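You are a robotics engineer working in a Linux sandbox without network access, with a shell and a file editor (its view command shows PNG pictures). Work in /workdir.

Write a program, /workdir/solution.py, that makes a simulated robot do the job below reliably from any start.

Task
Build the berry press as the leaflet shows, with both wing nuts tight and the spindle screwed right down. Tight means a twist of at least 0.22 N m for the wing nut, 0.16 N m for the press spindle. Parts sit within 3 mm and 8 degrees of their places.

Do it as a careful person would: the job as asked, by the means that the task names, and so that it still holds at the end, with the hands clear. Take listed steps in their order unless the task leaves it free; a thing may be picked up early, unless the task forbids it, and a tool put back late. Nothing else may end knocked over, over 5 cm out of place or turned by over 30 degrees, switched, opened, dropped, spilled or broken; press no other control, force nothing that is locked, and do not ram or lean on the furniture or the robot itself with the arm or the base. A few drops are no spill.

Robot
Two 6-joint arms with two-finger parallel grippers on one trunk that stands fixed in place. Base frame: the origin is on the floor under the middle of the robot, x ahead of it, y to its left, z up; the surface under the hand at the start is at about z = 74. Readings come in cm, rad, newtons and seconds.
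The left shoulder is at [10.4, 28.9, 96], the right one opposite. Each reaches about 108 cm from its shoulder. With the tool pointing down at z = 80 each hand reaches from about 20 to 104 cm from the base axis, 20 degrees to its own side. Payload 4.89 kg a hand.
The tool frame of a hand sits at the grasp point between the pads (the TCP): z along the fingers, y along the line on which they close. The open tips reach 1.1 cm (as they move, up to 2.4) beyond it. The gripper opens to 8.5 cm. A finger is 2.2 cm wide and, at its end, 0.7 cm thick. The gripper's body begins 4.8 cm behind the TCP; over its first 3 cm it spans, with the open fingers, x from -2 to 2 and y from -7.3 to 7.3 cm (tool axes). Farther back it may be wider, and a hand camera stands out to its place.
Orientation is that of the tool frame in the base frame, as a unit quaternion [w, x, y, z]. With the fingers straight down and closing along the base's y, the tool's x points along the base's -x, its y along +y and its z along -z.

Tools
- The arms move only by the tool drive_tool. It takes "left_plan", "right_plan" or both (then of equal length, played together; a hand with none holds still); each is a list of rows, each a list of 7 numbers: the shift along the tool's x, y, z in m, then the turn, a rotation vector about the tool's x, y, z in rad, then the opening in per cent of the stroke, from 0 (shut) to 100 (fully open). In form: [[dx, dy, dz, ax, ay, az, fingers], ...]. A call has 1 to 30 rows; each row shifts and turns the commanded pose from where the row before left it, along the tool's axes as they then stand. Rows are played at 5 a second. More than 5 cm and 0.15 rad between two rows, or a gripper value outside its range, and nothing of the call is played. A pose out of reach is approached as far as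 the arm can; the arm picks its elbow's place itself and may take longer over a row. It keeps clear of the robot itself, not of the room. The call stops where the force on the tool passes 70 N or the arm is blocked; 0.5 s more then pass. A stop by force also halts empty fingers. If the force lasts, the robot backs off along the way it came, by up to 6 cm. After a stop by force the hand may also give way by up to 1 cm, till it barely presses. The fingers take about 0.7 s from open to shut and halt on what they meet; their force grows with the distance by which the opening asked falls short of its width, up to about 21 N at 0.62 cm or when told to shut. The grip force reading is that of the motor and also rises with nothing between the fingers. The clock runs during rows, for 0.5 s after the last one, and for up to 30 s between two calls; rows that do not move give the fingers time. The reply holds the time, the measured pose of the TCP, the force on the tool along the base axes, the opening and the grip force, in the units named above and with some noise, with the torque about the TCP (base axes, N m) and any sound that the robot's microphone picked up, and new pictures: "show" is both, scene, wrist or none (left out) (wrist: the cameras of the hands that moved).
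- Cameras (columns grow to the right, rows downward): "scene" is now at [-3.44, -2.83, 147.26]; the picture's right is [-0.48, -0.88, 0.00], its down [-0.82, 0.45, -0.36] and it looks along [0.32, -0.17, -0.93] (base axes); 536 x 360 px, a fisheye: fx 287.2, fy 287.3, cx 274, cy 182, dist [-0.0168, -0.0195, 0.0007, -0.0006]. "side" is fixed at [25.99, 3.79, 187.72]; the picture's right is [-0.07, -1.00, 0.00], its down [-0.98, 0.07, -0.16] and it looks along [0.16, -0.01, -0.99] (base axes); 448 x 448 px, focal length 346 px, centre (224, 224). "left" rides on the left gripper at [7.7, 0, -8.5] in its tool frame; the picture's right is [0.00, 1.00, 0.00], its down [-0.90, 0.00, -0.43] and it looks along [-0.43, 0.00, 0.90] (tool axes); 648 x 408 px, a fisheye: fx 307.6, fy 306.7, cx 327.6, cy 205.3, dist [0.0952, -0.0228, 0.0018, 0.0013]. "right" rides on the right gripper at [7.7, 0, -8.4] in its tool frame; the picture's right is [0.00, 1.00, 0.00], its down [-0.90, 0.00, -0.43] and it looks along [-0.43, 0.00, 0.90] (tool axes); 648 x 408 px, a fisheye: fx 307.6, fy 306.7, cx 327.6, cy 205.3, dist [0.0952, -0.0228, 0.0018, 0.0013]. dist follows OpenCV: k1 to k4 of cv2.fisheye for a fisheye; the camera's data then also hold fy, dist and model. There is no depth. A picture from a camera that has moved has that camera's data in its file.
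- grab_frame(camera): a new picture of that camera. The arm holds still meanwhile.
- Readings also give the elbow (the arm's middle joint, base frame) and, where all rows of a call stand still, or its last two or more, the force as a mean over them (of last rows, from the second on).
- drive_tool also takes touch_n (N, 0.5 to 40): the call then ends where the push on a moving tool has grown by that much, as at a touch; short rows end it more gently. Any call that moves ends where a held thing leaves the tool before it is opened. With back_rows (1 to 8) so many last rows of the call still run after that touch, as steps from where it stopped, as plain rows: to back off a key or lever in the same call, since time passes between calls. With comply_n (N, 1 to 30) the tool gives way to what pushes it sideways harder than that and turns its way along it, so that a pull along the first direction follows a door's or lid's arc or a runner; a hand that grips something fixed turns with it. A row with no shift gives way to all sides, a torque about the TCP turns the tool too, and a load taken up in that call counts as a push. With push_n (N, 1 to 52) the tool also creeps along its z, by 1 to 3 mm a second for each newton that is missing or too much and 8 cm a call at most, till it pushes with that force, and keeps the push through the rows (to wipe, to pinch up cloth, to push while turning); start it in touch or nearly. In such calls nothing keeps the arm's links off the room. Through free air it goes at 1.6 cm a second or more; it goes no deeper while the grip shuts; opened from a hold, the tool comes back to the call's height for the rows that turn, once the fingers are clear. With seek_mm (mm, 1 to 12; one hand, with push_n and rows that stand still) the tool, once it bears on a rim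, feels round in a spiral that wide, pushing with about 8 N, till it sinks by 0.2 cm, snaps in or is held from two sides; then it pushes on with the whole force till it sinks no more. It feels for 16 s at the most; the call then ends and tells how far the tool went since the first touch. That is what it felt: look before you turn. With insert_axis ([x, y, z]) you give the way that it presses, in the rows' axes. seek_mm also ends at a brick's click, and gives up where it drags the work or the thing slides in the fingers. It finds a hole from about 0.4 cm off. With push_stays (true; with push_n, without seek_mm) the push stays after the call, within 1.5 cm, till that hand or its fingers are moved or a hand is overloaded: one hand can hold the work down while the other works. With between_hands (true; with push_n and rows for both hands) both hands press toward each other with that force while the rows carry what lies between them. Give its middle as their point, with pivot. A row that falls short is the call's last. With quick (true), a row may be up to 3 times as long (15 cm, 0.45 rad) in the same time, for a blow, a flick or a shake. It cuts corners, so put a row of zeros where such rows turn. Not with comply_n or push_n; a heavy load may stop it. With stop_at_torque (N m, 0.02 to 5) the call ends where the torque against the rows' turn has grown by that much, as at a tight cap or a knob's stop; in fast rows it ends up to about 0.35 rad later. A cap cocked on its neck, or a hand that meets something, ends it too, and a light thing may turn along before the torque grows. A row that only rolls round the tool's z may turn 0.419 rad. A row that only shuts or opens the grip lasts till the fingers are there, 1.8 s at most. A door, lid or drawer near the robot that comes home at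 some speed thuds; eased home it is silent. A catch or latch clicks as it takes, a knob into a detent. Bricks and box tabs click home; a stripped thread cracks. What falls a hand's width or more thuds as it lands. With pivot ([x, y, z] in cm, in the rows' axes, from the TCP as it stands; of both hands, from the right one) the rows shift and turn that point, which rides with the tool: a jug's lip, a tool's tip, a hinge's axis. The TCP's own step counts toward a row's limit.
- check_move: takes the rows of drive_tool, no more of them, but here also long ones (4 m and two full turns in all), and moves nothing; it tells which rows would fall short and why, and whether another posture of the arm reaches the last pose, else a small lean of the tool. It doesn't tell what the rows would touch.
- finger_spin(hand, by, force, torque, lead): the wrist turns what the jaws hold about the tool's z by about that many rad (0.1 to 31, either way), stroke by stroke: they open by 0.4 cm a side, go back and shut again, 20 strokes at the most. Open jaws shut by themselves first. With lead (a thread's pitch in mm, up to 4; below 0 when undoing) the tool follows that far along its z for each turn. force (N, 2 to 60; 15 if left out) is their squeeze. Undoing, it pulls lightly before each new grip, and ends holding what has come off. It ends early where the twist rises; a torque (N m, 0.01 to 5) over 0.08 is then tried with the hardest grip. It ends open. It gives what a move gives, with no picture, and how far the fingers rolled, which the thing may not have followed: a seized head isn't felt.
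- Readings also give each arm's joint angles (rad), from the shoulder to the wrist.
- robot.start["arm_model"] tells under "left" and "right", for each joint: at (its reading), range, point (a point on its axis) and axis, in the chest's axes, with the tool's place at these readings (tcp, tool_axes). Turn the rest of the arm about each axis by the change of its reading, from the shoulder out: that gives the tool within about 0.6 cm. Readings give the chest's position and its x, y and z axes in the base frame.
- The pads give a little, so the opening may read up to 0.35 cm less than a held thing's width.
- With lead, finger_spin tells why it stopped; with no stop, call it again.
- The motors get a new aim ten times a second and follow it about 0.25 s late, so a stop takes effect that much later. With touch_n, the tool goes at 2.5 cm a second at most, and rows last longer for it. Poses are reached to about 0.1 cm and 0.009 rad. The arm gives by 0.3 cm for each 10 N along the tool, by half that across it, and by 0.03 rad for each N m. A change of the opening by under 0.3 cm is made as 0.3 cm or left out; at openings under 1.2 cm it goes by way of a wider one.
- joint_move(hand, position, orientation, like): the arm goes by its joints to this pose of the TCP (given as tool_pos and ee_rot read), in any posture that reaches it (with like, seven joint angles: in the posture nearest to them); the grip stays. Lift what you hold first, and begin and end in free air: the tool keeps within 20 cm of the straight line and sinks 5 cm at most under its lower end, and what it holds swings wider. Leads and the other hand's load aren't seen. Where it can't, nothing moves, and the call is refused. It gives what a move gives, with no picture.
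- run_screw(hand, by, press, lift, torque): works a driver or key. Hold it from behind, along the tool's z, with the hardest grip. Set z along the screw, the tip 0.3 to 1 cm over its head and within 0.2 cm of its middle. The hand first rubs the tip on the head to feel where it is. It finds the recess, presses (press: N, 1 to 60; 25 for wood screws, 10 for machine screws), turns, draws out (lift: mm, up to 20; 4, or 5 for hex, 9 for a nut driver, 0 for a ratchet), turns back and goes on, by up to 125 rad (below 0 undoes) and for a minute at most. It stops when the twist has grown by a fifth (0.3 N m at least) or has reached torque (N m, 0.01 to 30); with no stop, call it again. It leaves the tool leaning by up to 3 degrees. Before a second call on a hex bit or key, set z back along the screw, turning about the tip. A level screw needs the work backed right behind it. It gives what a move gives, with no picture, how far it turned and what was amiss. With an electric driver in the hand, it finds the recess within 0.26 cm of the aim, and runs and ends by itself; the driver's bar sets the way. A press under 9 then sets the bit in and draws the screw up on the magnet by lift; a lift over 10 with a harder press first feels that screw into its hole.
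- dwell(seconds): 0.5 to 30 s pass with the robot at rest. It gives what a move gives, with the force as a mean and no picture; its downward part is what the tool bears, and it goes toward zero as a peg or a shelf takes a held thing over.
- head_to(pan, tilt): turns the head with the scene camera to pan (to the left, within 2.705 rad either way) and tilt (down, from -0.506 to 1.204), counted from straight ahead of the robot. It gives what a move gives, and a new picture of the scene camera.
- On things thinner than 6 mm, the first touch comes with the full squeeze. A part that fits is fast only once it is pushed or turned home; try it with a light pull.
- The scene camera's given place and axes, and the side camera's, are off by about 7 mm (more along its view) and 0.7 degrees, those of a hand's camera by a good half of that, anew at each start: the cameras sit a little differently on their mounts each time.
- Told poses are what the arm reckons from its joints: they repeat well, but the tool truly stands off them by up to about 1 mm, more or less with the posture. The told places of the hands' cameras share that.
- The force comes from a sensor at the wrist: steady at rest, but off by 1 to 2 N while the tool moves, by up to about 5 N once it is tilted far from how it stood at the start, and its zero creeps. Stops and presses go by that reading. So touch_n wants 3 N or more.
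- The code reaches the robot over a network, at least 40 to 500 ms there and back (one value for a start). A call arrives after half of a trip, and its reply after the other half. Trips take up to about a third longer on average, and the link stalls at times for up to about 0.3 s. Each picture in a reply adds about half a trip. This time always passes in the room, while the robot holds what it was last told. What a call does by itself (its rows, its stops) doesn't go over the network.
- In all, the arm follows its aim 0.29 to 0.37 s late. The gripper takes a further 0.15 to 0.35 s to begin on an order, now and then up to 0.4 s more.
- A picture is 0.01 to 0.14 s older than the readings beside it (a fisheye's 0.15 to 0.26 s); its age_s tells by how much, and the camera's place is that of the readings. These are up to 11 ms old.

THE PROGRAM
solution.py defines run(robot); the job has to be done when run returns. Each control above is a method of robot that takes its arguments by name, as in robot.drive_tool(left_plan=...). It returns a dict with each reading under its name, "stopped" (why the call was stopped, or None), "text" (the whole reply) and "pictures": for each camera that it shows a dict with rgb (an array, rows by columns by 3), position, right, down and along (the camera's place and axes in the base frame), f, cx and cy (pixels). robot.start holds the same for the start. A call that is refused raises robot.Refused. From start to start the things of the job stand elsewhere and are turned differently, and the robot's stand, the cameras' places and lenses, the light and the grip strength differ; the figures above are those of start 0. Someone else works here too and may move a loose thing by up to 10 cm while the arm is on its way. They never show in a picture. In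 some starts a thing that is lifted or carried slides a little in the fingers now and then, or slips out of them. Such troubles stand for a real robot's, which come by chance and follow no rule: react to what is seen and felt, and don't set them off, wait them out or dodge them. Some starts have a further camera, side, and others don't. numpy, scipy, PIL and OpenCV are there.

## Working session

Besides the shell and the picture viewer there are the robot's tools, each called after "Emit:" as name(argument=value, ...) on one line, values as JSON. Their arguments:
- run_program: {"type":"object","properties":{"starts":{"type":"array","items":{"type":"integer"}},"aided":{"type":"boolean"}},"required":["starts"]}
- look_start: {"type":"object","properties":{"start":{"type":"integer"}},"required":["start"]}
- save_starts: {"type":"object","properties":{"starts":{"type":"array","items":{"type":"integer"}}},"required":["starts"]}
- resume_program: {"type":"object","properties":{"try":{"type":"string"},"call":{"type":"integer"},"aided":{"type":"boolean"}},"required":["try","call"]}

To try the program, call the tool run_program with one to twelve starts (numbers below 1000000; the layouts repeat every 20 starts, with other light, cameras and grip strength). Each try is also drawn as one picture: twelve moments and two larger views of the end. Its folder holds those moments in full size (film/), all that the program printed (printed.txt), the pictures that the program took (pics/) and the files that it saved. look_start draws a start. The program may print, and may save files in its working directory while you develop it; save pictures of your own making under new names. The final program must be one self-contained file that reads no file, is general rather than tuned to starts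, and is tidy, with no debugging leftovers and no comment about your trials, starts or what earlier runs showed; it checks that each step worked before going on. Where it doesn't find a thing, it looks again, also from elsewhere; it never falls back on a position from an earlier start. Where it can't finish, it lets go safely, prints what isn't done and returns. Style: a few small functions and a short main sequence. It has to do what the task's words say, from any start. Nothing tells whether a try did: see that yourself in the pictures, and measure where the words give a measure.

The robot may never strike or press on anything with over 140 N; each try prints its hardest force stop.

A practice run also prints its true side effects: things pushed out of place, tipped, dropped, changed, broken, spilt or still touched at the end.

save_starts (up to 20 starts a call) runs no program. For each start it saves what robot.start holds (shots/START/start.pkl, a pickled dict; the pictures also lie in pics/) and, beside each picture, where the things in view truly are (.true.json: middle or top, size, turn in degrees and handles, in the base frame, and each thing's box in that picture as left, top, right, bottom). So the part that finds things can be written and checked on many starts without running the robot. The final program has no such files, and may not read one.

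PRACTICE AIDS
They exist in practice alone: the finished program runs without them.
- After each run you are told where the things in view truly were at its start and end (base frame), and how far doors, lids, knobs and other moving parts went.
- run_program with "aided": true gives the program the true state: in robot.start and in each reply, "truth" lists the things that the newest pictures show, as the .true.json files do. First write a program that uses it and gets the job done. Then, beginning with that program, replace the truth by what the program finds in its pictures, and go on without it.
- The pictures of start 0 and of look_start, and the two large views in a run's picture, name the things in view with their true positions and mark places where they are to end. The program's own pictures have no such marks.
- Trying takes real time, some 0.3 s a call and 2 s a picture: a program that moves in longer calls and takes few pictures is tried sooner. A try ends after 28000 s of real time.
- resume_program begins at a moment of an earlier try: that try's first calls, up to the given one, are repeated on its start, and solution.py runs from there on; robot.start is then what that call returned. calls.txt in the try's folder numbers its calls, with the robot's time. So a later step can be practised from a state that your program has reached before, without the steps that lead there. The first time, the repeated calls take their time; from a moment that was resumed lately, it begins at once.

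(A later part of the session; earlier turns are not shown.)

```bash
cd /workdir && cat src/d_find.py src/e_hand.py
```

```text
# ---------------------------------------------------------------- finding things on the table

CELL = 0.25
GRID = np.stack(np.meshgrid(np.arange(14, 90, CELL), np.arange(-68, 68, CELL), TABLE, indexing="ij"), -1)[:, :, 0]

# How a thing looks from above: its edges, and a blot of one colour at some height over the table,
# which looks the same again after a turn by the period. A sure sighting has at least the merit.
Looks = namedtuple("Looks", "edges colour height period merit blot")


def disc(x, y, radius, hole=-1.0):
    return (hole < np.hypot(x, y)) & (np.hypot(x, y) < radius)


def box(x, y, half_x, half_y):
    return (abs(x) < half_x) & (abs(y) < half_y)


SPINDLE_AT_REST = shift(2.42 * Z) @ turn(1.26 * Y)
PAN = Looks(lying(pan_edges, shift(PLATFORM * Z)), "blue", 2.7, PI, 0.3, lambda x, y: disc(x, y, 8.5) | box(x, y, 11.8, 1.5))
RACK = Looks(rack_edges, "wood", 2.4, PI, 0.3, lambda x, y: box(x, y, 10.4, 4.4))
PLATE = Looks(plate_edges, "pale", 1.3, 0.1, 0.4, lambda x, y: disc(x, y, 4.4, 1.8))
HOOP = Looks(hoop_edges, "pale", 1.8, 0.1, 0.3, lambda x, y: disc(x, y, 6.4, 4.9))
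BEAM = Looks(beam_edges, "wood", 1.7, PI, 0.35, lambda x, y: box(x, y, 12, 1.5))
NUT = Looks(nut_edges, "brass", 1.3, PI, 0.4, lambda x, y: disc(x, y, 0.95) | box(x, y, 2.2, 0.3))
SPINDLE = Looks(lying(spindle_edges, SPINDLE_AT_REST), "red", 2.4, 2 * PI, 0.15,
                lambda x, y: box(x, y, 1.2, 2.3) | box(x + 1.2, y, 0.9, 1.1))
BLOCK = Looks(block_edges, "pale", 5.6, PI / 2, 0.4, lambda x, y: box(x, y, 2.8, 2.8) & ~disc(x, y, 0.7))


def top_view(views, height):
    """The colours at that height as seen from above, as multiples of the table's colour."""
    points, total, weights = GRID + height * Z, 1e-30, 1e-30
    for view in views:
        seen = view.shows(points)
        rgb = cv2.remap(view.rgb, view.project(points).astype(np.float32), None, cv2.INTER_LINEAR) + 8.0
        weight = (seen * unit(at(view.pose) - points)[..., 2] ** 60)[..., None]
        total, weights = total + weight * rgb / np.median(rgb[seen], axis=0), weights + weight
    return total / weights


def colours(rgb):
    red, yellow = np.log(rgb[..., 0] / rgb[..., 1]), np.log(rgb[..., 1] / rgb[..., 2])
    raw = {"blue": -red - yellow - 0.2, "wood": red + yellow - 0.15, "pale": (rgb.max(-1) - 1.4) / 2,
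           "brass": 1.3 * yellow - 0.12, "red": red - 2 * np.maximum(yellow - 0.1, 0) - 0.15}
    return {name: np.clip(4 * value, 0, 1).astype(np.float32) for name, value in raw.items()}


def blots(views, looks):
    """The poses on the table at which the thing's blot shows with bare table round it, and how well."""
    tints = colours(top_view(views, looks.height))
    covered = np.max(list(tints.values()), axis=0)
    yaws, scores = np.arange(0, looks.period, PI / 24), []
    x, y = np.mgrid[-14:14.1:CELL, -14:14.1:CELL]
    for yaw in yaws:
        inside = looks.blot(x * np.cos(yaw) + y * np.sin(yaw), y * np.cos(yaw) - x * np.sin(yaw))
        around = binary_dilation(inside, iterations=5) & ~binary_dilation(inside)
        scores.append(cv2.filter2D(tints[looks.colour], -1, inside / inside.sum())
                      - cv2.filter2D(covered, -1, around / around.sum()))
    best, yaw = np.max(scores, axis=0), yaws[np.argmax(scores, axis=0)]
    peaks = zip(*np.nonzero((best == grey_dilation(best, 21)) & (best > 0.15)))
    return [(level(GRID[peak], yaw[peak]), best[peak]) for peak in sorted(peaks, key=lambda peak: -best[peak])[:5]]


def sightings(views, looks, sureness=1.0):
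    """The poses on the table at which both the thing's blot and its edges show, the best first."""
    found = []
    for pose, score in blots(views, looks):
        view = max(views, key=lambda view: unit(at(view.pose) - at(pose))[2] ** 3
                   * view.shows(apply(pose, outline(looks.edges, view, pose)[:, :3])).mean())
        pose, share = fit([view], looks.edges, pose, [0.5, 0.5, 0.1, 0, 0, 0.12])
        found.append((score * share, pose))
    return [pose for merit, pose in sorted(found, key=lambda item: -item[0]) if merit > sureness * looks.merit]


def solve_mount(views, pan):
    """The camera's mount and the pan's pose with which the pan's slots match in all the views."""
    poses = [fit([view], pan_edges, pan, [0.6, 0.6, 0.6, 0.01, 0.01, 0.05])[0] for view in views]
    state = np.r_[np.zeros(6), at(pan), yaw_of(pan)]

    def gaps(state):
        for view in views:
            view.pose = view.told @ nudge(state[:6])
        pose = level(state[6:9], state[9])
        return np.hstack([np.sum(normal * (view.project(apply(pose, points)) - found), 1)[strength > 0.3]
                          for view, (points, found, normal, strength) in zip(views, seen)])

    for _ in range(3):
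        seen = [nearest_edges(view, outline(slot_edges, view, pose), pose, 2) for view, pose in zip(views, poses)]
        state = least_squares(gaps, state, loss="cauchy", f_scale=0.4, x_scale="jac").x
        poses = [level(state[6:9], state[9])] * len(views)
    if np.sum(abs(gaps(state)) < 0.7) < 110 * len(views):
        raise Failed("the pan's slots don't match from all sides")
    pans = [poses[0] @ turn(k * PI / 4 * Z) for k in range(4)]
    return nudge(state[:6]), max(pans, key=lambda pose: sum(match(view, post_edges, pose) for view in views))


# ---------------------------------------------------------------- the arms

TRAVEL = 101.0
STROKE = 8.5


class Hand:
    """One arm: its readings, the pose it was last told (aim), and its camera's mount."""

    def __init__(self, robot, side):
        self.robot, self.side = robot, side
        model = robot.start["arm_model"][side]
        self.base = np.array(model["point"][0])
        self.offset = (model["tcp"] - self.base) @ model["axis"][1]
        self.home = pointing([42, np.sign(self.base[1]) * 48, 106])
        self.mount, self.pan, self.gap = np.eye(4), None, STROKE
        self.read(robot.start)
        self.aim = self.pose

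    def read(self, reply):
        w, x, y, z = reply[self.side + "_ee_rot"]
        self.pose = shift(reply[self.side + "_tool_pos"]) @ turn(Rotation.from_quat([x, y, z, w]).as_rotvec())
        self.opening = reply[self.side + "_gripper_width"]
        self.force = np.array(reply.get(self.side + "_mean force", reply[self.side + "_ft_force"]))
        self.moment = np.array(reply[self.side + "_moment"])

    def bearing(self, pose):
        """The tool's yaw at which the wrist is in the middle of its range there."""
        x, y, _ = at(pose) - self.base
        return np.arctan2(y, x) - np.arcsin(self.offset / max(np.hypot(x, y), 25))

    def roll(self, pose):
        return wrap(yaw_of(pose) - self.bearing(pose))

    def rows(self, poses, step, bend=0.145):
        """Rows from the aim through the poses, turning the way that the wrist can go."""
        rows, last = [], self.aim
        for start, end in zip([self.aim, *poses], poses):
            swing = self.bearing(end) + self.roll(end) - self.bearing(start) - self.roll(start)
            lean = rotvec_of(inv(turn(swing * Z) @ start) @ end)
            count = int(max(distance(start, end) / step, (abs(swing) + norm(lean)) / bend)) + 1
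            for part in np.arange(1, count + 1) / count:
                pose = turn(part * swing * Z) @ start @ turn(part * lean)
                pose[:3, 3] = at(start) + part * (at(end) - at(start))
                change, last = inv(last) @ pose, pose
                rows.append([*at(change) / 100, *rotvec_of(change)])
        return rows

    def plan(self, rows):
        return {self.side + "_plan": [[*map(float, row), min(100.0, 100.0 * self.gap / STROKE)] for row in rows]}

    def play(self, rows, **options):
        """Plays rows, and tells whether they ran to their end."""
        for first in range(0, len(rows), 30):
            reply = self.robot.drive_tool(**self.plan(rows[first:first + 30]), **options)
            self.read(reply)
            if reply["stopped"]:
                self.aim = self.pose
                return False
        return True

    def move(self, *poses, step=4.5, **options):
        """Goes through the poses, and tells whether it got to the last one."""
        there = self.play(self.rows(poses, step), **options) and distance(self.pose, poses[-1]) < 0.5
        self.aim = poses[-1] if there else self.pose
        miss = inv(self.aim) @ self.pose
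        self.aim = self.aim @ nudge(0.3 * np.r_[at(miss), rotvec_of(miss)])
        return there

    def route(self, pose):
        """Up, across above everything on the table, and down."""
        return raised(self.aim, max(TRAVEL, self.aim[2, 3])), raised(pose, max(TRAVEL, pose[2, 3])), pose

    def reaches(self, pose):
        return "short" not in self.robot.check_move(**self.plan(self.rows(self.route(pose), 30, 0.8)))["text"]

    def travel(self, pose):
        if not self.move(*self.route(pose)):
            raise Failed(f"the {self.side} hand was stopped on its way")

    def twist(self, angle, per_row=0.41, lead=0.0, **options):
        """Turns clockwise about the tool's axis, sinking by the lead for each turn; tells whether it got through."""
        count = int(abs(angle) / per_row) + 1
        sink = lead * angle / (2 * PI)
        self.aim = self.aim @ level(sink * Z, angle)
        return self.play([np.r_[sink / 100 * Z, angle * Z] / count] * count, **options)

    def rest(self):
        self.play(np.zeros((2, 6)))

    def jaws(self, gap):
        self.gap = gap
        self.play(np.zeros((1, 6)))

    def look(self):
        picture = self.robot.grab_frame(camera=self.side)["pictures"][self.side]
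        return View(picture, self.pose, self.opening, self.mount)

    def go_home(self):
        if distance(self.aim, self.home) > 1:
            self.travel(self.home)


def clearance(tool, gap, points):
    """How near the points come to the gripper in that pose, taken as a stack of boxes."""
    local = apply(inv(tool), points)
    boxes = [(-1.1, 1.1, gap / 2 + 1.3, -2, tip_reach(gap)), (-1.9, 1.9, min(gap / 2 + 3.4, 7.3), -4, -1.5),
             (-2, 2, 6.3 + gap / 8.5, -9, -4), (-5.6, 9.5, 4, -14, -8.3), (-6, 6, 6, -30, -14)]
    return min(norm(local - np.clip(local, [back, -half, top], [front, half, tip]), axis=1).min()
               for back, front, half, top, tip in boxes)
```

```bash
cd /workdir && cat src/f_parts.py src/g_job.py
```

```text
# ---------------------------------------------------------------- how each part is held and put in

# A way to hold a part: the tool's pose on it, the width between the pads and how unwelcome it is.
# A makeshift one serves only to move the part to where there is more room.
Grasp = namedtuple("Grasp", "pose width cost makeshift")

# rest: the part's pose on the spot where it was sighted; turns: how many ways round it is the same;
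# slack: how it may slide in the fingers; hover and entry: the heights over its place at which it is looked at
# and at which it begins to go in; room: how much wider than the part the jaws open.
Part = namedtuple("Part", "name looks rest edges turns grasps slack hover entry room")


def grasp(point, width, depth, yaw=0.0, pitch=0.0, cost=0.0, makeshift=False):
    """The pads close on the point, with the finger tips that far beyond it."""
    pose = pointing(point, yaw, pitch) @ shift((depth - tip_reach(width)) * Z)
    return Grasp(pose, width, cost + 10 * makeshift, makeshift)


def stave_part(place, pitch):
    looks = RACK._replace(edges=lying(rack_edges, inv(place)))
    return Part("stave", looks, shift(7.3 * Z), stave_edges, 2, [grasp(7.3 * Z, 0.8, 1.2, pitch=pitch)],
                [0.3, 0.05, 0.3, 0.005, 0.1, 0.005], hover=9, entry=2, room=1.6)


PLATE_PART = Part("plate", PLATE, np.eye(4), plate_edges, 12,
                  [grasp(4.5 * Z, 2.2, 1.3, pitch=pitch, cost=-5 * pitch) for pitch in (0, -0.25, -0.5)],
                  [0.2, 0.05, 0.3, 0.01, 0.1, 0], hover=8, entry=6, room=1.8)
HOOP_PART = Part("hoop", HOOP, np.eye(4), hoop_edges, 12,
                 [grasp([0, side, 1.8], 1.5, 1.5) for side in (-5.6, 5.6)],
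                 [0.2, 0.05, 0.3, 0.03, 0.05, 0], hover=4, entry=1.5, room=1.8)
BEAM_PART = Part("beam", BEAM, np.eye(4), beam_edges, 2,
                 [grasp([x, 0, 1.6], 3, 1.35, cost=abs(x + 2.5)) for x in (-2.5, -3.5, -1)]
                 + [grasp([x, 0, 1.6], 3, 1.35, cost=abs(x), makeshift=True) for x in (-5, 5, 2.5)],
                 [0.3, 0.05, 0.3, 0.005, 0.05, 0.01], hover=4.5, entry=3, room=1.8)
NUT_PART = Part("wing nut", NUT, np.eye(4), nut_edges, 2,
                [grasp(1.6 * Z, 4.4, 1.35, PI / 2)]
                + [grasp(1.6 * Z, width, 1.35 - 0.7 * abs(pitch), yaw, pitch, 2 * abs(pitch), makeshift=True)
                   for width, yaw in ((4.4, PI / 2), (1.85, 0)) for pitch in (0, -0.3, 0.3, -0.55, 0.55, -0.8)],
                [0.15, 0.05, 0.2, 0.01, 0.1, 0.05], hover=2, entry=0.45, room=1.4)
SPINDLE_PART = Part("spindle", SPINDLE, SPINDLE_AT_REST, spindle_edges, 1,
                    [grasp(2.45 * Z, 4.8, 1.3, 0, pitch, 1.9 + 3 * pitch) for pitch in (-0.63, -0.45, -0.3)]
                    + [grasp(2.45 * Z, 4.8, 1.3, yaw, makeshift=True) for yaw in (0, PI)]
                    + [Grasp(SPINDLE_AT_REST @ turn(-PI / 2 * Y) @ pointing(3.6 * Z, yaw), 1.8, 11, True)
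                       for yaw in (PI / 2, -PI / 2)],
                    [0.15, 0.05, 0.15, 0.01, 0.08, 0], hover=5.3, entry=3.3, room=1.6)


# ---------------------------------------------------------------- keeping track of the table

SURVEY_SPOTS = {"left": [(66, 12), (46, 24)], "right": [(44, -24), (64, -44)]}
# Views of the pan: how far beyond its middle and how high over it, the tool's yaw and its pitch.
PAN_VIEWS = [(3, 26, 0, 0), (-6, 17, 0, 0.5), (3, 16, -1.2, 0), (3, 16, -2.4, 0), (3, 16, 0, 0),
             (3, 16, 1.2, 0), (3, 16, 2.4, 0), (5, 17, 1.8, -0.45)]


class Bench:
    """The two hands, and what is known of the things on the table."""

    def __init__(self, robot):
        self.hands = [Hand(robot, "left"), Hand(robot, "right")]
        self.loose = {PAN: 1, RACK: 1, PLATE: 1, HOOP: 1, BEAM: 1, NUT: 2, SPINDLE: 1, BLOCK: 1}
        self.seen, self.surveys = {}, 0

    def call(self, hand):
        """Sends the other hand out of the way."""
        self.hands[hand is self.hands[0]].go_home()
        return hand

    def hand_for(self, pose):
        return self.call(self.hands[int(pose[1, 3] < 0)])

    def survey(self):
        """Looks over the whole table, each time from somewhat other places."""
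        views, aside = [], 5 * np.sin(self.surveys * np.array([1.3, 2.2, 0]))
        for hand in self.hands:
            for x, y in SURVEY_SPOTS[hand.side]:
                self.call(hand).travel(pointing([x, y, 107] + aside, 0, -0.44))
                views.append(hand.look())
        self.seen = {looks: sightings(views, looks, 0.5) for looks, count in self.loose.items() if count}
        self.surveys += 1

    def locate(self, looks):
        """The pose of such a thing on the table, made sure of from right above it."""
        for attempt in range(4):
            if attempt:
                self.survey()
            for guess in self.seen.get(looks, []):
                hand = self.hand_for(guess)
                above = level(at(guess), hand.bearing(guess)) @ pointing([6, 0, 20], 0, -0.44)
                if hand.reaches(above):
                    hand.travel(above)
                    hand.jaws(STROKE)
                    for pose in sightings([hand.look()], looks):
                        if distance(pose, guess) < 3:
                            return pose
        raise Failed("it is not to be found")

    def obstacles(self, target):
        """Points on all things but the one at the target."""
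        things = [(pan_edges, self.hands[0].pan), (nut_edges, self.hands[0].pan @ shift([POST, 0, BEAM_TOP])),
                  (nut_edges, self.hands[0].pan @ shift([-POST, 0, BEAM_TOP]))]
        things += [(looks.edges, pose) for looks, poses in self.seen.items() if looks is not PAN
                   for pose in poses[:self.loose[looks]] if distance(pose, target) > 2.5]
        return np.vstack([apply(pose, shape(np.array([1.0, 1.0, 99.0]))[:, :3]) for shape, pose in things])

    def used(self, looks, pose):
        self.loose[looks] -= 1
        self.seen[looks] = [other for other in self.seen[looks] if distance(other, pose) > 2.5]


def measure_pan(bench):
    """Finds the pan, and with each hand its exact pose and the mount of that hand's camera."""
    pan = bench.locate(PAN) @ shift(PLATFORM * Z)
    for hand in reversed(bench.hands):
        centre, views = level(at(pan), bench.call(hand).bearing(pan)), []
        hand.travel(centre @ pointing([3, 0, 26]))
        for out, up, yaw, pitch in PAN_VIEWS:
            hand.move(centre @ turn(yaw * Z) @ pointing([out, 0, up], 0, pitch))
            views.append(hand.look())
        hand.mount, hand.pan = solve_mount(views, pan)
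        pan = hand.pan
    bench.survey()


# ---------------------------------------------------------------- picking and placing

def ways_to_take(bench, hand, part, spot):
    """The grasps that leave room for the gripper, the best first, each with the spot turned to suit it."""
    ways, points = [], bench.obstacles(spot)
    for pose in [spot @ turn(2 * PI * k / part.turns * Z) for k in range(part.turns)]:
        for hold in part.grasps:
            room = clearance(pose @ hold.pose, hold.width + part.room, points)
            roll = abs(hand.roll(pose @ hold.pose))
            if room > 0.3:
                ways.append((hold.cost + roll + 2 * max(1.5 - room, 0), pose, hold))
    return [way[1:] for way in sorted(ways, key=lambda way: way[0])]


def pick(bench, hand, part, spot):
    """Takes the part from the spot, and gives the grasp and the part's pose in the hand."""
    for spot, hold in ways_to_take(bench, hand, part, spot):
        if hand.reaches(spot @ hold.pose):
            break
    else:
        raise Failed(f"there is no room to grip the {part.name}")
    hand.gap = hold.width + part.room
    hand.travel(shift(3.8 * Z) @ spot @ hold.pose)
    spot, share = fit([hand.look()], part.looks.edges, spot, [0.2, 0.2, 0.03, 0, 0, 0.04])
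    if share < 0.3 or not hand.move(shift(3.5 * Z) @ spot @ hold.pose, spot @ hold.pose, step=0.5, touch_n=5):
        raise Failed(f"the {part.name} is no longer where it was")
    hand.jaws(0)
    if abs(hand.opening - hold.width) > 0.3:
        hand.jaws(hold.width + part.room)
        raise Failed(f"the fingers missed the {part.name}")
    held = inv(hand.pose) @ spot @ part.rest
    hand.move(shift(3 * Z) @ hand.aim, step=1)
    return hold, held


def set_aside(bench, hand, part, held, spot):
    """Puts the held part down on a roomy piece of table near the spot where it lay."""
    points = bench.obstacles(spot)[:, :2]
    own = apply(spot, part.looks.edges(99 * Z)[::4, :3])[:, :2]
    options = []
    for x, y in np.mgrid[40:60:3, -52:53:4].reshape(2, -1).T:
        way = np.array([x, y]) - spot[:2, 3]
        room = norm((own + way)[:, None] - points, axis=-1).min()
        options.append((norm(way) + 6 * max(8 - room, 0), shift([*way, 0]) @ spot))
    for _, spot in sorted(options, key=lambda option: option[0])[:20]:
        down = spot @ part.rest @ inv(held)
        if hand.reaches(down):
            hand.travel(shift(2 * Z) @ down)
            hand.move(shift(-0.2 * Z) @ down, step=0.3, touch_n=3)
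            let_go(hand, part.room)
            return spot
    raise Failed(f"there is no place to put the {part.name} down")


def let_go(hand, room):
    hand.jaws(hand.opening + room)
    hand.move(shift(5 * Z) @ hand.aim, step=2)


def fetch(bench, part):
    """Finds the part and picks it up; gives the hand, the part's pose in it and the spot where it lay."""
    trouble = Failed(f"the {part.name} can't be gripped the right way")
    for _ in range(5):
        spot = bench.locate(part.looks)
        hand = bench.hand_for(spot)
        try:
            hold, held = pick(bench, hand, part, spot)
            if not hold.makeshift:
                return hand, held, spot
            set_aside(bench, hand, part, held, spot)
        except Failed as failure:
            trouble = failure
        bench.survey()
    raise trouble


def best_goal(bench, hand, held, places):
    """Of equally good places in the pan's frame, the one that the hand gets to most easily."""
    points = bench.obstacles(hand.pose)

    def cost(place):
        tool = hand.pan @ place @ inv(held)
        return abs(hand.roll(tool)) + max(1 - clearance(tool, hand.opening, points), 0)

    for place in sorted(places, key=cost):
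        if hand.reaches(hand.pan @ place @ inv(held)):
            return hand.pan @ place
    raise Failed("its place is out of reach")


def went_in(hand, part, held, goal):
    return (inv(goal) @ hand.pose @ held)[2, 3] < min(part.entry - 0.9, 1.6)


POKES = [(0, 0), (0, 0), (0, 1), (0, -1), (1, 0), (-1, 0), (1.3, 1.3), (-1.3, -1.3), (-1.3, 1.3), (1.3, -1.3)]


def insert(hand, part, held, goal, is_in=went_in, push=4):
    """Lowers the held part into its place; where it catches, looks again and tries a little to the side."""
    hand.travel(shift(part.hover * Z) @ goal @ inv(held))
    for poke in POKES:
        if hand.opening < 0.4:
            raise Failed(f"the {part.name} slipped out")
        pose, share = fit([hand.look()], part.edges, hand.pose @ held, part.slack)
        if share > 0.4:
            held = inv(hand.pose) @ pose
        tool = goal @ shift(0.12 * np.r_[poke, 0]) @ inv(held)
        hand.move(shift((part.entry + 0.7) * Z) @ tool, step=2)
        hand.move(shift(-0.3 * Z) @ tool, step=0.3, touch_n=push)
        if hand.opening > 0.4 and is_in(hand, part, held, goal):
            return
        hand.move(shift(part.hover * Z) @ raised(hand.aim, tool[2, 3]), shift(part.hover * Z) @ tool, step=2)
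    raise Failed(f"the {part.name} doesn't go in")


def check_seat(hand, part, goal):
    pose, share = fit([hand.look()], part.edges, goal, [0.1, 0.1, 0.2, 0.02, 0.02, 0.03])


def mount(bench, part, places, **options):
    """Fetches the part and puts it into one of the places, still held; gives the hand and that pose."""
    hand, held, spot = fetch(bench, part)
    bench.used(part.looks, spot)
    goal = best_goal(bench, hand, held, places)
    insert(hand, part, held, goal, **options)
    return hand, goal


def lay_in(bench, part, places, **options):
    hand, goal = mount(bench, part, places, **options)
    let_go(hand, 1.4)
    check_seat(hand, part, goal)
    return hand


def around(position, count):
    return [level(position, 2 * PI * k / count) for k in range(count)]


# ---------------------------------------------------------------- screwing

def thread_caught(hand, *_):
    """Gives the held part half a turn under a light push, and feels whether it then withstands a pull."""
    hand.twist(hand.roll(hand.aim) + 1.6, 0.26, push_n=3, stop_at_torque=0.2)
    hand.aim = raised(hand.aim, hand.pose[2, 3])
    hand.move(shift(0.3 * Z) @ hand.aim, step=0.1)
    hand.rest()
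    caught = hand.force[2] < -3
    hand.move(shift(-0.2 * Z) @ hand.aim)
    return caught


def tighten(hand, torque):
    """Turns on in small steps till two readings in a row show the torque; tells whether they did."""
    readings = [0.0]
    while len(readings) < 25 and min(readings[-2:]) < torque:
        hand.twist(0.03)
        hand.rest()
        readings.append(hand.moment[2])
    return min(readings[-2:]) >= torque


def screw_down(hand, position, span, gap, lead, torque, back):
    """Turns the part under the hand by half turns, with the jaws at that gap, till it is tight."""
    for _ in range(20):
        hand.jaws(span + 1.4)
        hand.twist(-back)
        hand.move(pointing(position, yaw_of(hand.aim)))
        hand.jaws(gap)
        while hand.roll(hand.aim) > -1.5:
            ran_free = hand.twist(hand.roll(hand.aim) + 1.6, 0.16, lead, stop_at_torque=0.12)
            if not ran_free and tighten(hand, torque):
                hand.jaws(span + 1.4)
                hand.move(shift(4 * Z) @ hand.aim, step=2)
                return
        back = PI + 0.15
    raise Failed("it doesn't get tight")


# ---------------------------------------------------------------- the steps of the leaflet

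def set_staves(bench):
    """The slots beside the posts come first, with the hand leaning so that it clears the post."""
    rack = bench.locate(RACK)
    for place, slot in zip(RACK_PLACES, (0, 4, 1, 2, 3, 5, 6, 7)):
        part = stave_part(place, 0.5 * (slot % 4 == 0))
        hand = bench.hand_for(rack)
        _, held = pick(bench, hand, part, rack @ place)
        goal = best_goal(bench, hand, held, [SLOTS[slot] @ way for way in around(4.7 * Z, 2)])
        insert(hand, part, held, goal)
        let_go(hand, 1.0)
        check_seat(hand, part, goal)


def set_plate(bench):
    lay_in(bench, PLATE_PART, around(0 * Z, 12))


def set_hoop(bench):
    lay_in(bench, HOOP_PART, around(4.5 * Z, 2))


def set_beam(bench):
    lay_in(bench, BEAM_PART, around(SHOULDER * Z, 2))


def set_nut(bench, side):
    """The nut is started by its wing tips; then the half open fingers drive its wings like a fork."""
    hand, held, spot = fetch(bench, NUT_PART)
    bench.used(NUT, spot)
    stud = hand.pan @ shift([side * POST, 0, STUD_TOP - NUT_PART.entry])
    insert(hand, NUT_PART, held, level(at(stud), hand.bearing(stud) + 1.6 - PI / 2), thread_caught, push=3)
    seat = hand.pan @ shift([side * POST, 0, BEAM_TOP])
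    screw_down(hand, at(seat) + 3.0 * Z, 4.4, 2.6, 0.0, 0.3, back=4.1)
    check_seat(hand, NUT_PART, level(at(seat), yaw_of(hand.pose) + 0.83))


def set_spindle(bench):
    """The spindle is stood in the ring by a leaning hand, and then gripped anew from above."""
    hand = lay_in(bench, SPINDLE_PART, around(14.45 * Z, 24), push=7)
    seat = hand.pan @ shift(12.85 * Z)
    hand.move(pointing(at(seat) + 8 * Z, hand.bearing(seat) + 1.6))
    screw_down(hand, at(seat) + 1.4 * Z, 4.8, 0.0, 0.4, 0.23, back=0.0)
    check_seat(hand, SPINDLE_PART, seat)


STEPS = [("finding the pan", measure_pan), ("staves", set_staves), ("plate", set_plate), ("hoop", set_hoop),
         ("beam", set_beam), ("first wing nut", lambda bench: set_nut(bench, 1)),
         ("second wing nut", lambda bench: set_nut(bench, -1)), ("spindle", set_spindle)]


def run(robot):
    bench = Bench(robot)
    for done, (name, step) in enumerate(STEPS):
        try:
            step(bench)
        except (Failed, robot.Refused) as failure:
            print(f"Stopped at '{name}': {failure}. Not done:", ", ".join(name for name, _ in STEPS[done:]))
            break
    else:
        print("The press is built.")
    for hand in bench.hands:
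        hand.go_home()
```

```bash
cd /workdir && cat dev/dbg.py dev/dv.py dev/mont.py; cat runs/016_start0/log.txt | tail -40
```

```text
# ---- debug wrappers
import sys as _sys, pickle as _pickle
np.set_printoptions(precision=2, suppress=True, linewidth=200)
_D = {'truth': [], 'n': 0, 't': 0, 'log': open('log.txt', 'w'), 'fits': [], 'hand': None}
def _log(*a): print('%6.1f' % _D['t'], *a, file=_D['log'], flush=True)
def _six(T): return np.r_[at(T), np.degrees(rotvec_of(T))].round(2)
class _Robot:
    def __init__(s, r): s.r = r; s.start = r.start; s.Refused = r.Refused
    def __getattr__(s, name):
        def call(**kw):
            out = getattr(s.r, name)(**kw); _D['n'] += 1
            if out.get('truth'): _D['truth'] = out['truth']
            _D['t'] = out.get('time_s', _D['t'])
            if name == 'check_move' and 'short' in out['text']: _log('   check:', out['text'][:130])
            elif name == 'drive_tool':
                extra = [l[:110] for l in out['text'].split('\n') if l[:5] not in ('left_', 'right', 'left ', 'chest', 'head ', 'time_') and 'changed by as much' not in l]
                if extra: _log('   #%d' % _D['n'], extra)
            return out
        return call
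def _near(pose):
    if not _D['truth']: return ''
    t = min(_D['truth'], key=lambda t: norm(t['centre'] - at(pose)) + 99 * (t['name'] == 'press pan'))
    return 'T %s %s %s %s' % (t['name'].split()[-1], t['centre'], t['yaw'], t['tilt'])
_fit0 = fit
def fit(views, shape, guess, slack):
    pose, share = _fit0(views, shape, guess, slack); who = _sys._getframe(1).f_code.co_name
    if who not in ('sightings', 'solve_mount', '<listcomp>'):
        _log('  fit', who, shape.__name__, 'v%d' % views[0].n, _six(inv(guess) @ pose), '%.2f' % share, at(pose), _near(pose) if who != 'pick' else '')
        _D['fits'].append((who, shape.__name__, views[0].n, views[0].side, views[0].tool, views[0].opening, views[0].pose, guess, pose, share, _D['hand'].pan))
        _pickle.dump(_D['fits'], open('fits.pkl', 'wb'))
    return pose, share
_look0 = Hand.look
def _look(self):
    v = _look0(self); v.n = _D['k'] = _D.get('k', -1) + 1; v.side = self.side; _D['hand'] = self; return v
Hand.look = _look
def _wrap(name, after=None):
    f = globals()[name]
    def g(*a, **k):
        try: out = f(*a, **k)
        except Failed as e: _log(name, 'FAILED', e, '#%d' % _D['n']); raise
        if after: _log(name, '#%d' % _D['n'], after(out, *a))
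        return out
    globals()[name] = g
_NAMES = {v: k for k, v in list(globals().items()) if isinstance(v, Looks)}
_wrap('pick', lambda o, b, h, p, s: (p.name, h.side, h.opening, round(float(o[0].cost), 1)))
_wrap('sightings', lambda o, v, l, *a: '%s v%d %s' % (_NAMES.get(l), v[-1].n, [np.r_[at(p)[:2], np.degrees(yaw_of(p))].round(1).tolist() for p in o]))
_wrap('solve_mount', lambda o, *a: '%s %s' % (_six(o[0]), _six(o[1])))
_wrap('went_in', lambda o, h, p, held, goal: '%s %s %s F %s' % (p.name, o, _six(inv(goal) @ h.pose @ held), h.force))
insert.__defaults__ = tuple(went_in if callable(d) else d for d in insert.__defaults__)
_wrap('thread_caught', lambda o, h, p, held, goal: '%s %s' % (o, _six(inv(goal) @ h.pose @ held)))
_wrap('tighten', lambda o, h, t: '%s %s' % (o, _D.pop('m', None)))
_rest0 = Hand.rest
def _rest(self):
    _rest0(self)
    if _sys._getframe(1).f_code.co_name == 'tighten': _D.setdefault('m', []).append(float(self.moment[2]))
    else: _log('   force', self.force)
Hand.rest = _rest
for _n in ('set_aside', 'screw_down'): _wrap(_n, lambda o, *a: '')
for _n in ('insert', 'fetch', 'check_seat'): _wrap(_n)
_run0 = run
def run(robot):
    _run0(_Robot(robot)); _log('end')
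import sys, glob, json, pickle, time
from PIL import Image
src = ''.join(open(f).read() for f in sorted(glob.glob('/workdir/src/*.py')))
exec(compile(src, 'solution', 'exec'))
np.set_printoptions(precision=3, suppress=True, linewidth=200)
def loadpic(path):
    d = json.load(open(path.replace('.png', '.json'))); d['rgb'] = np.array(Image.open(path).convert('RGB')); return d
def mkview(path, opening, mount, start=0):
    side = 'left' if 'left' in path else 'right'
    st = pickle.load(open(f'/workdir/shots/{start}/start.pkl', 'rb'))
    tool0 = pointing(st[side + '_tool_pos']); v0 = View(st['pictures'][side], tool0, 8.5, np.eye(4))
    v = View(loadpic(path), tool0, opening, mount); v.tool = v.told @ inv(v0.told) @ tool0
    return v
def draw(view, shape, pose, size=480, pad=25, guess=None):
    e = outline(shape, view, pose)
    pts, found, normal, st = nearest_edges(view, e, pose, 2)
    uv = view.project(apply(pose, pts)); gap = np.sum(normal * (found - uv), 1)
    if len(uv) == 0: uv = np.array([[0, 0], [647, 407.]]); gap = st = np.zeros(2)
    lo, hi = uv.min(0) - pad, uv.max(0) + pad; c = (lo + hi) / 2; s = size / max(hi - lo)
    M = np.array([[-s, 0, size / 2 + s * c[0]], [0, -s, size / 2 + s * c[1]]])
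    im = cv2.warpAffine((255 * (view.rgb / 255) ** .75).astype(np.uint8), M, (size, size), flags=cv2.INTER_CUBIC)
    for p, g, t in zip(uv, gap, st):
        q = M @ np.r_[p, 1]; cv2.circle(im, tuple(np.rint(q * 16).astype(int)), 24, (0, 255, 0) if t > .3 and abs(g) < .9 else (255, 0, 255), -1, cv2.LINE_AA, 4)
    return im
def label(im, t):
    cv2.putText(im, t, (3, 14), 0, .45, (0, 0, 0), 3); cv2.putText(im, t, (3, 14), 0, .45, (255, 255, 0), 1); return im
def save(name, ims, cols=4):
    h = max(i.shape[0] for i in ims); w = max(i.shape[1] for i in ims)
    M = np.zeros((h * ((len(ims) + cols - 1) // cols), w * min(cols, len(ims)), 3), np.uint8)
    for k, i in enumerate(ims):
        if i.ndim == 2: i = np.dstack([i] * 3)
        M[(k // cols) * h:(k // cols) * h + i.shape[0], (k % cols) * w:(k % cols) * w + i.shape[1]] = i
    Image.fromarray(M).save('/workdir/dev/' + name)
def six(T): return np.r_[at(T), np.degrees(rotvec_of(T))].round(2)
def startno(d): return int(d.rstrip('/').split('start')[-1].split('/')[0])
def views_of(d, opening=8.5, mounts={}):
    fs = [f for f in sorted(glob.glob(d + '/pics/*.png')) if '/000_' not in f]
    return [mkview(f, opening, mounts.get('left' if 'left' in f else 'right', np.eye(4)), startno(d) % 20) for f in fs]
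def truths(d):
    out = {}
    for t in json.load(open(d + '/truth.json')): out.setdefault(t['name'], []).append(t)
    return out
import sys
from PIL import Image
# usage: mont.py out cols scale rot files...
out,cols,sc,rot=sys.argv[1],int(sys.argv[2]),float(sys.argv[3]),int(sys.argv[4])
ims=[Image.open(f).convert('RGB') for f in sys.argv[5:]]
ims=[i.rotate(rot).resize((int(i.width*sc),int(i.height*sc)),Image.LANCZOS) for i in ims]
w=max(i.width for i in ims);h=max(i.height for i in ims)
M=Image.new('RGB',(w*cols,h*((len(ims)+cols-1)//cols)))
for k,i in enumerate(ims): M.paste(i,((k%cols)*w,(k//cols)*h))
M.save(out)
  17.6 sightings #10 PAN v3 [[46.6, -1.1, 96.2]]
  17.6 sightings #10 RACK v3 [[49.8, 31.5, 105.6]]
  17.6 sightings #10 PLATE v3 [[27.7, 22.8, -0.1]]
  17.6 sightings #10 HOOP v3 [[54.3, -29.4, -0.1]]
  17.6 sightings #10 BEAM v3 [[23.6, -0.8, 111.4]]
  17.6 sightings #10 NUT v3 [[25.3, -22.4, 114.8], [33.7, -30.2, 47.2], [89.1, -43.3, 91.7]]
  17.6 sightings #10 SPINDLE v3 [[28.6, -47.9, -57.6]]
  17.6 sightings #10 BLOCK v3 [[42.0, -36.1, -0.1], [89.4, -61.9, 0.1]]
  30.8 sightings #14 PAN v4 [[46.7, -0.8, 95.7]]
  56.8 solve_mount #31 [-0.24 -0.06  0.67 -0.1   0.27  0.08] [46.7  -0.84 77.39  0.    0.   95.67]
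  90.6 solve_mount #49 [-0.    0.1   0.73 -0.04  0.23  0.  ] [46.69 -0.81 77.4   0.    0.   96.  ]
 106.0 sightings #58 PAN v24 [[46.7, -0.8, 5.7]]
 106.0 sightings #58 RACK v24 [[49.9, 31.7, 105.3]]
 106.0 sightings #58 PLATE v24 [[28.1, 23.0, -0.0]]
 106.0 sightings #58 HOOP v24 [[54.2, -29.4, 0.0]]
 106.0 sightings #58 BEAM v24 [[23.8, -0.9, 111.5], [46.7, 32.3, 105.4]]
 106.0 sightings #58 NUT v24 [[33.9, -30.1, 46.5], [25.6, -22.4, 114.3], [88.9, -55.8, 88.8], [88.9, -43.1, 89.8]]
 106.0 sightings #58 SPINDLE v24 [[28.3, -47.7, -60.9]]
 106.0 sightings #58 BLOCK v24 [[42.0, -36.0, -0.2]]
 119.8 sightings #63 RACK v25 [[49.9, 31.7, 105.2]]
 126.2   fit pick <lambda> v26 [-0.27  0.17  0.01  0.    0.    3.51] 0.13 [49.46 24.06 74.08] 
 126.2 pick FAILED the stave is no longer where it was #66
 131.2 end
```

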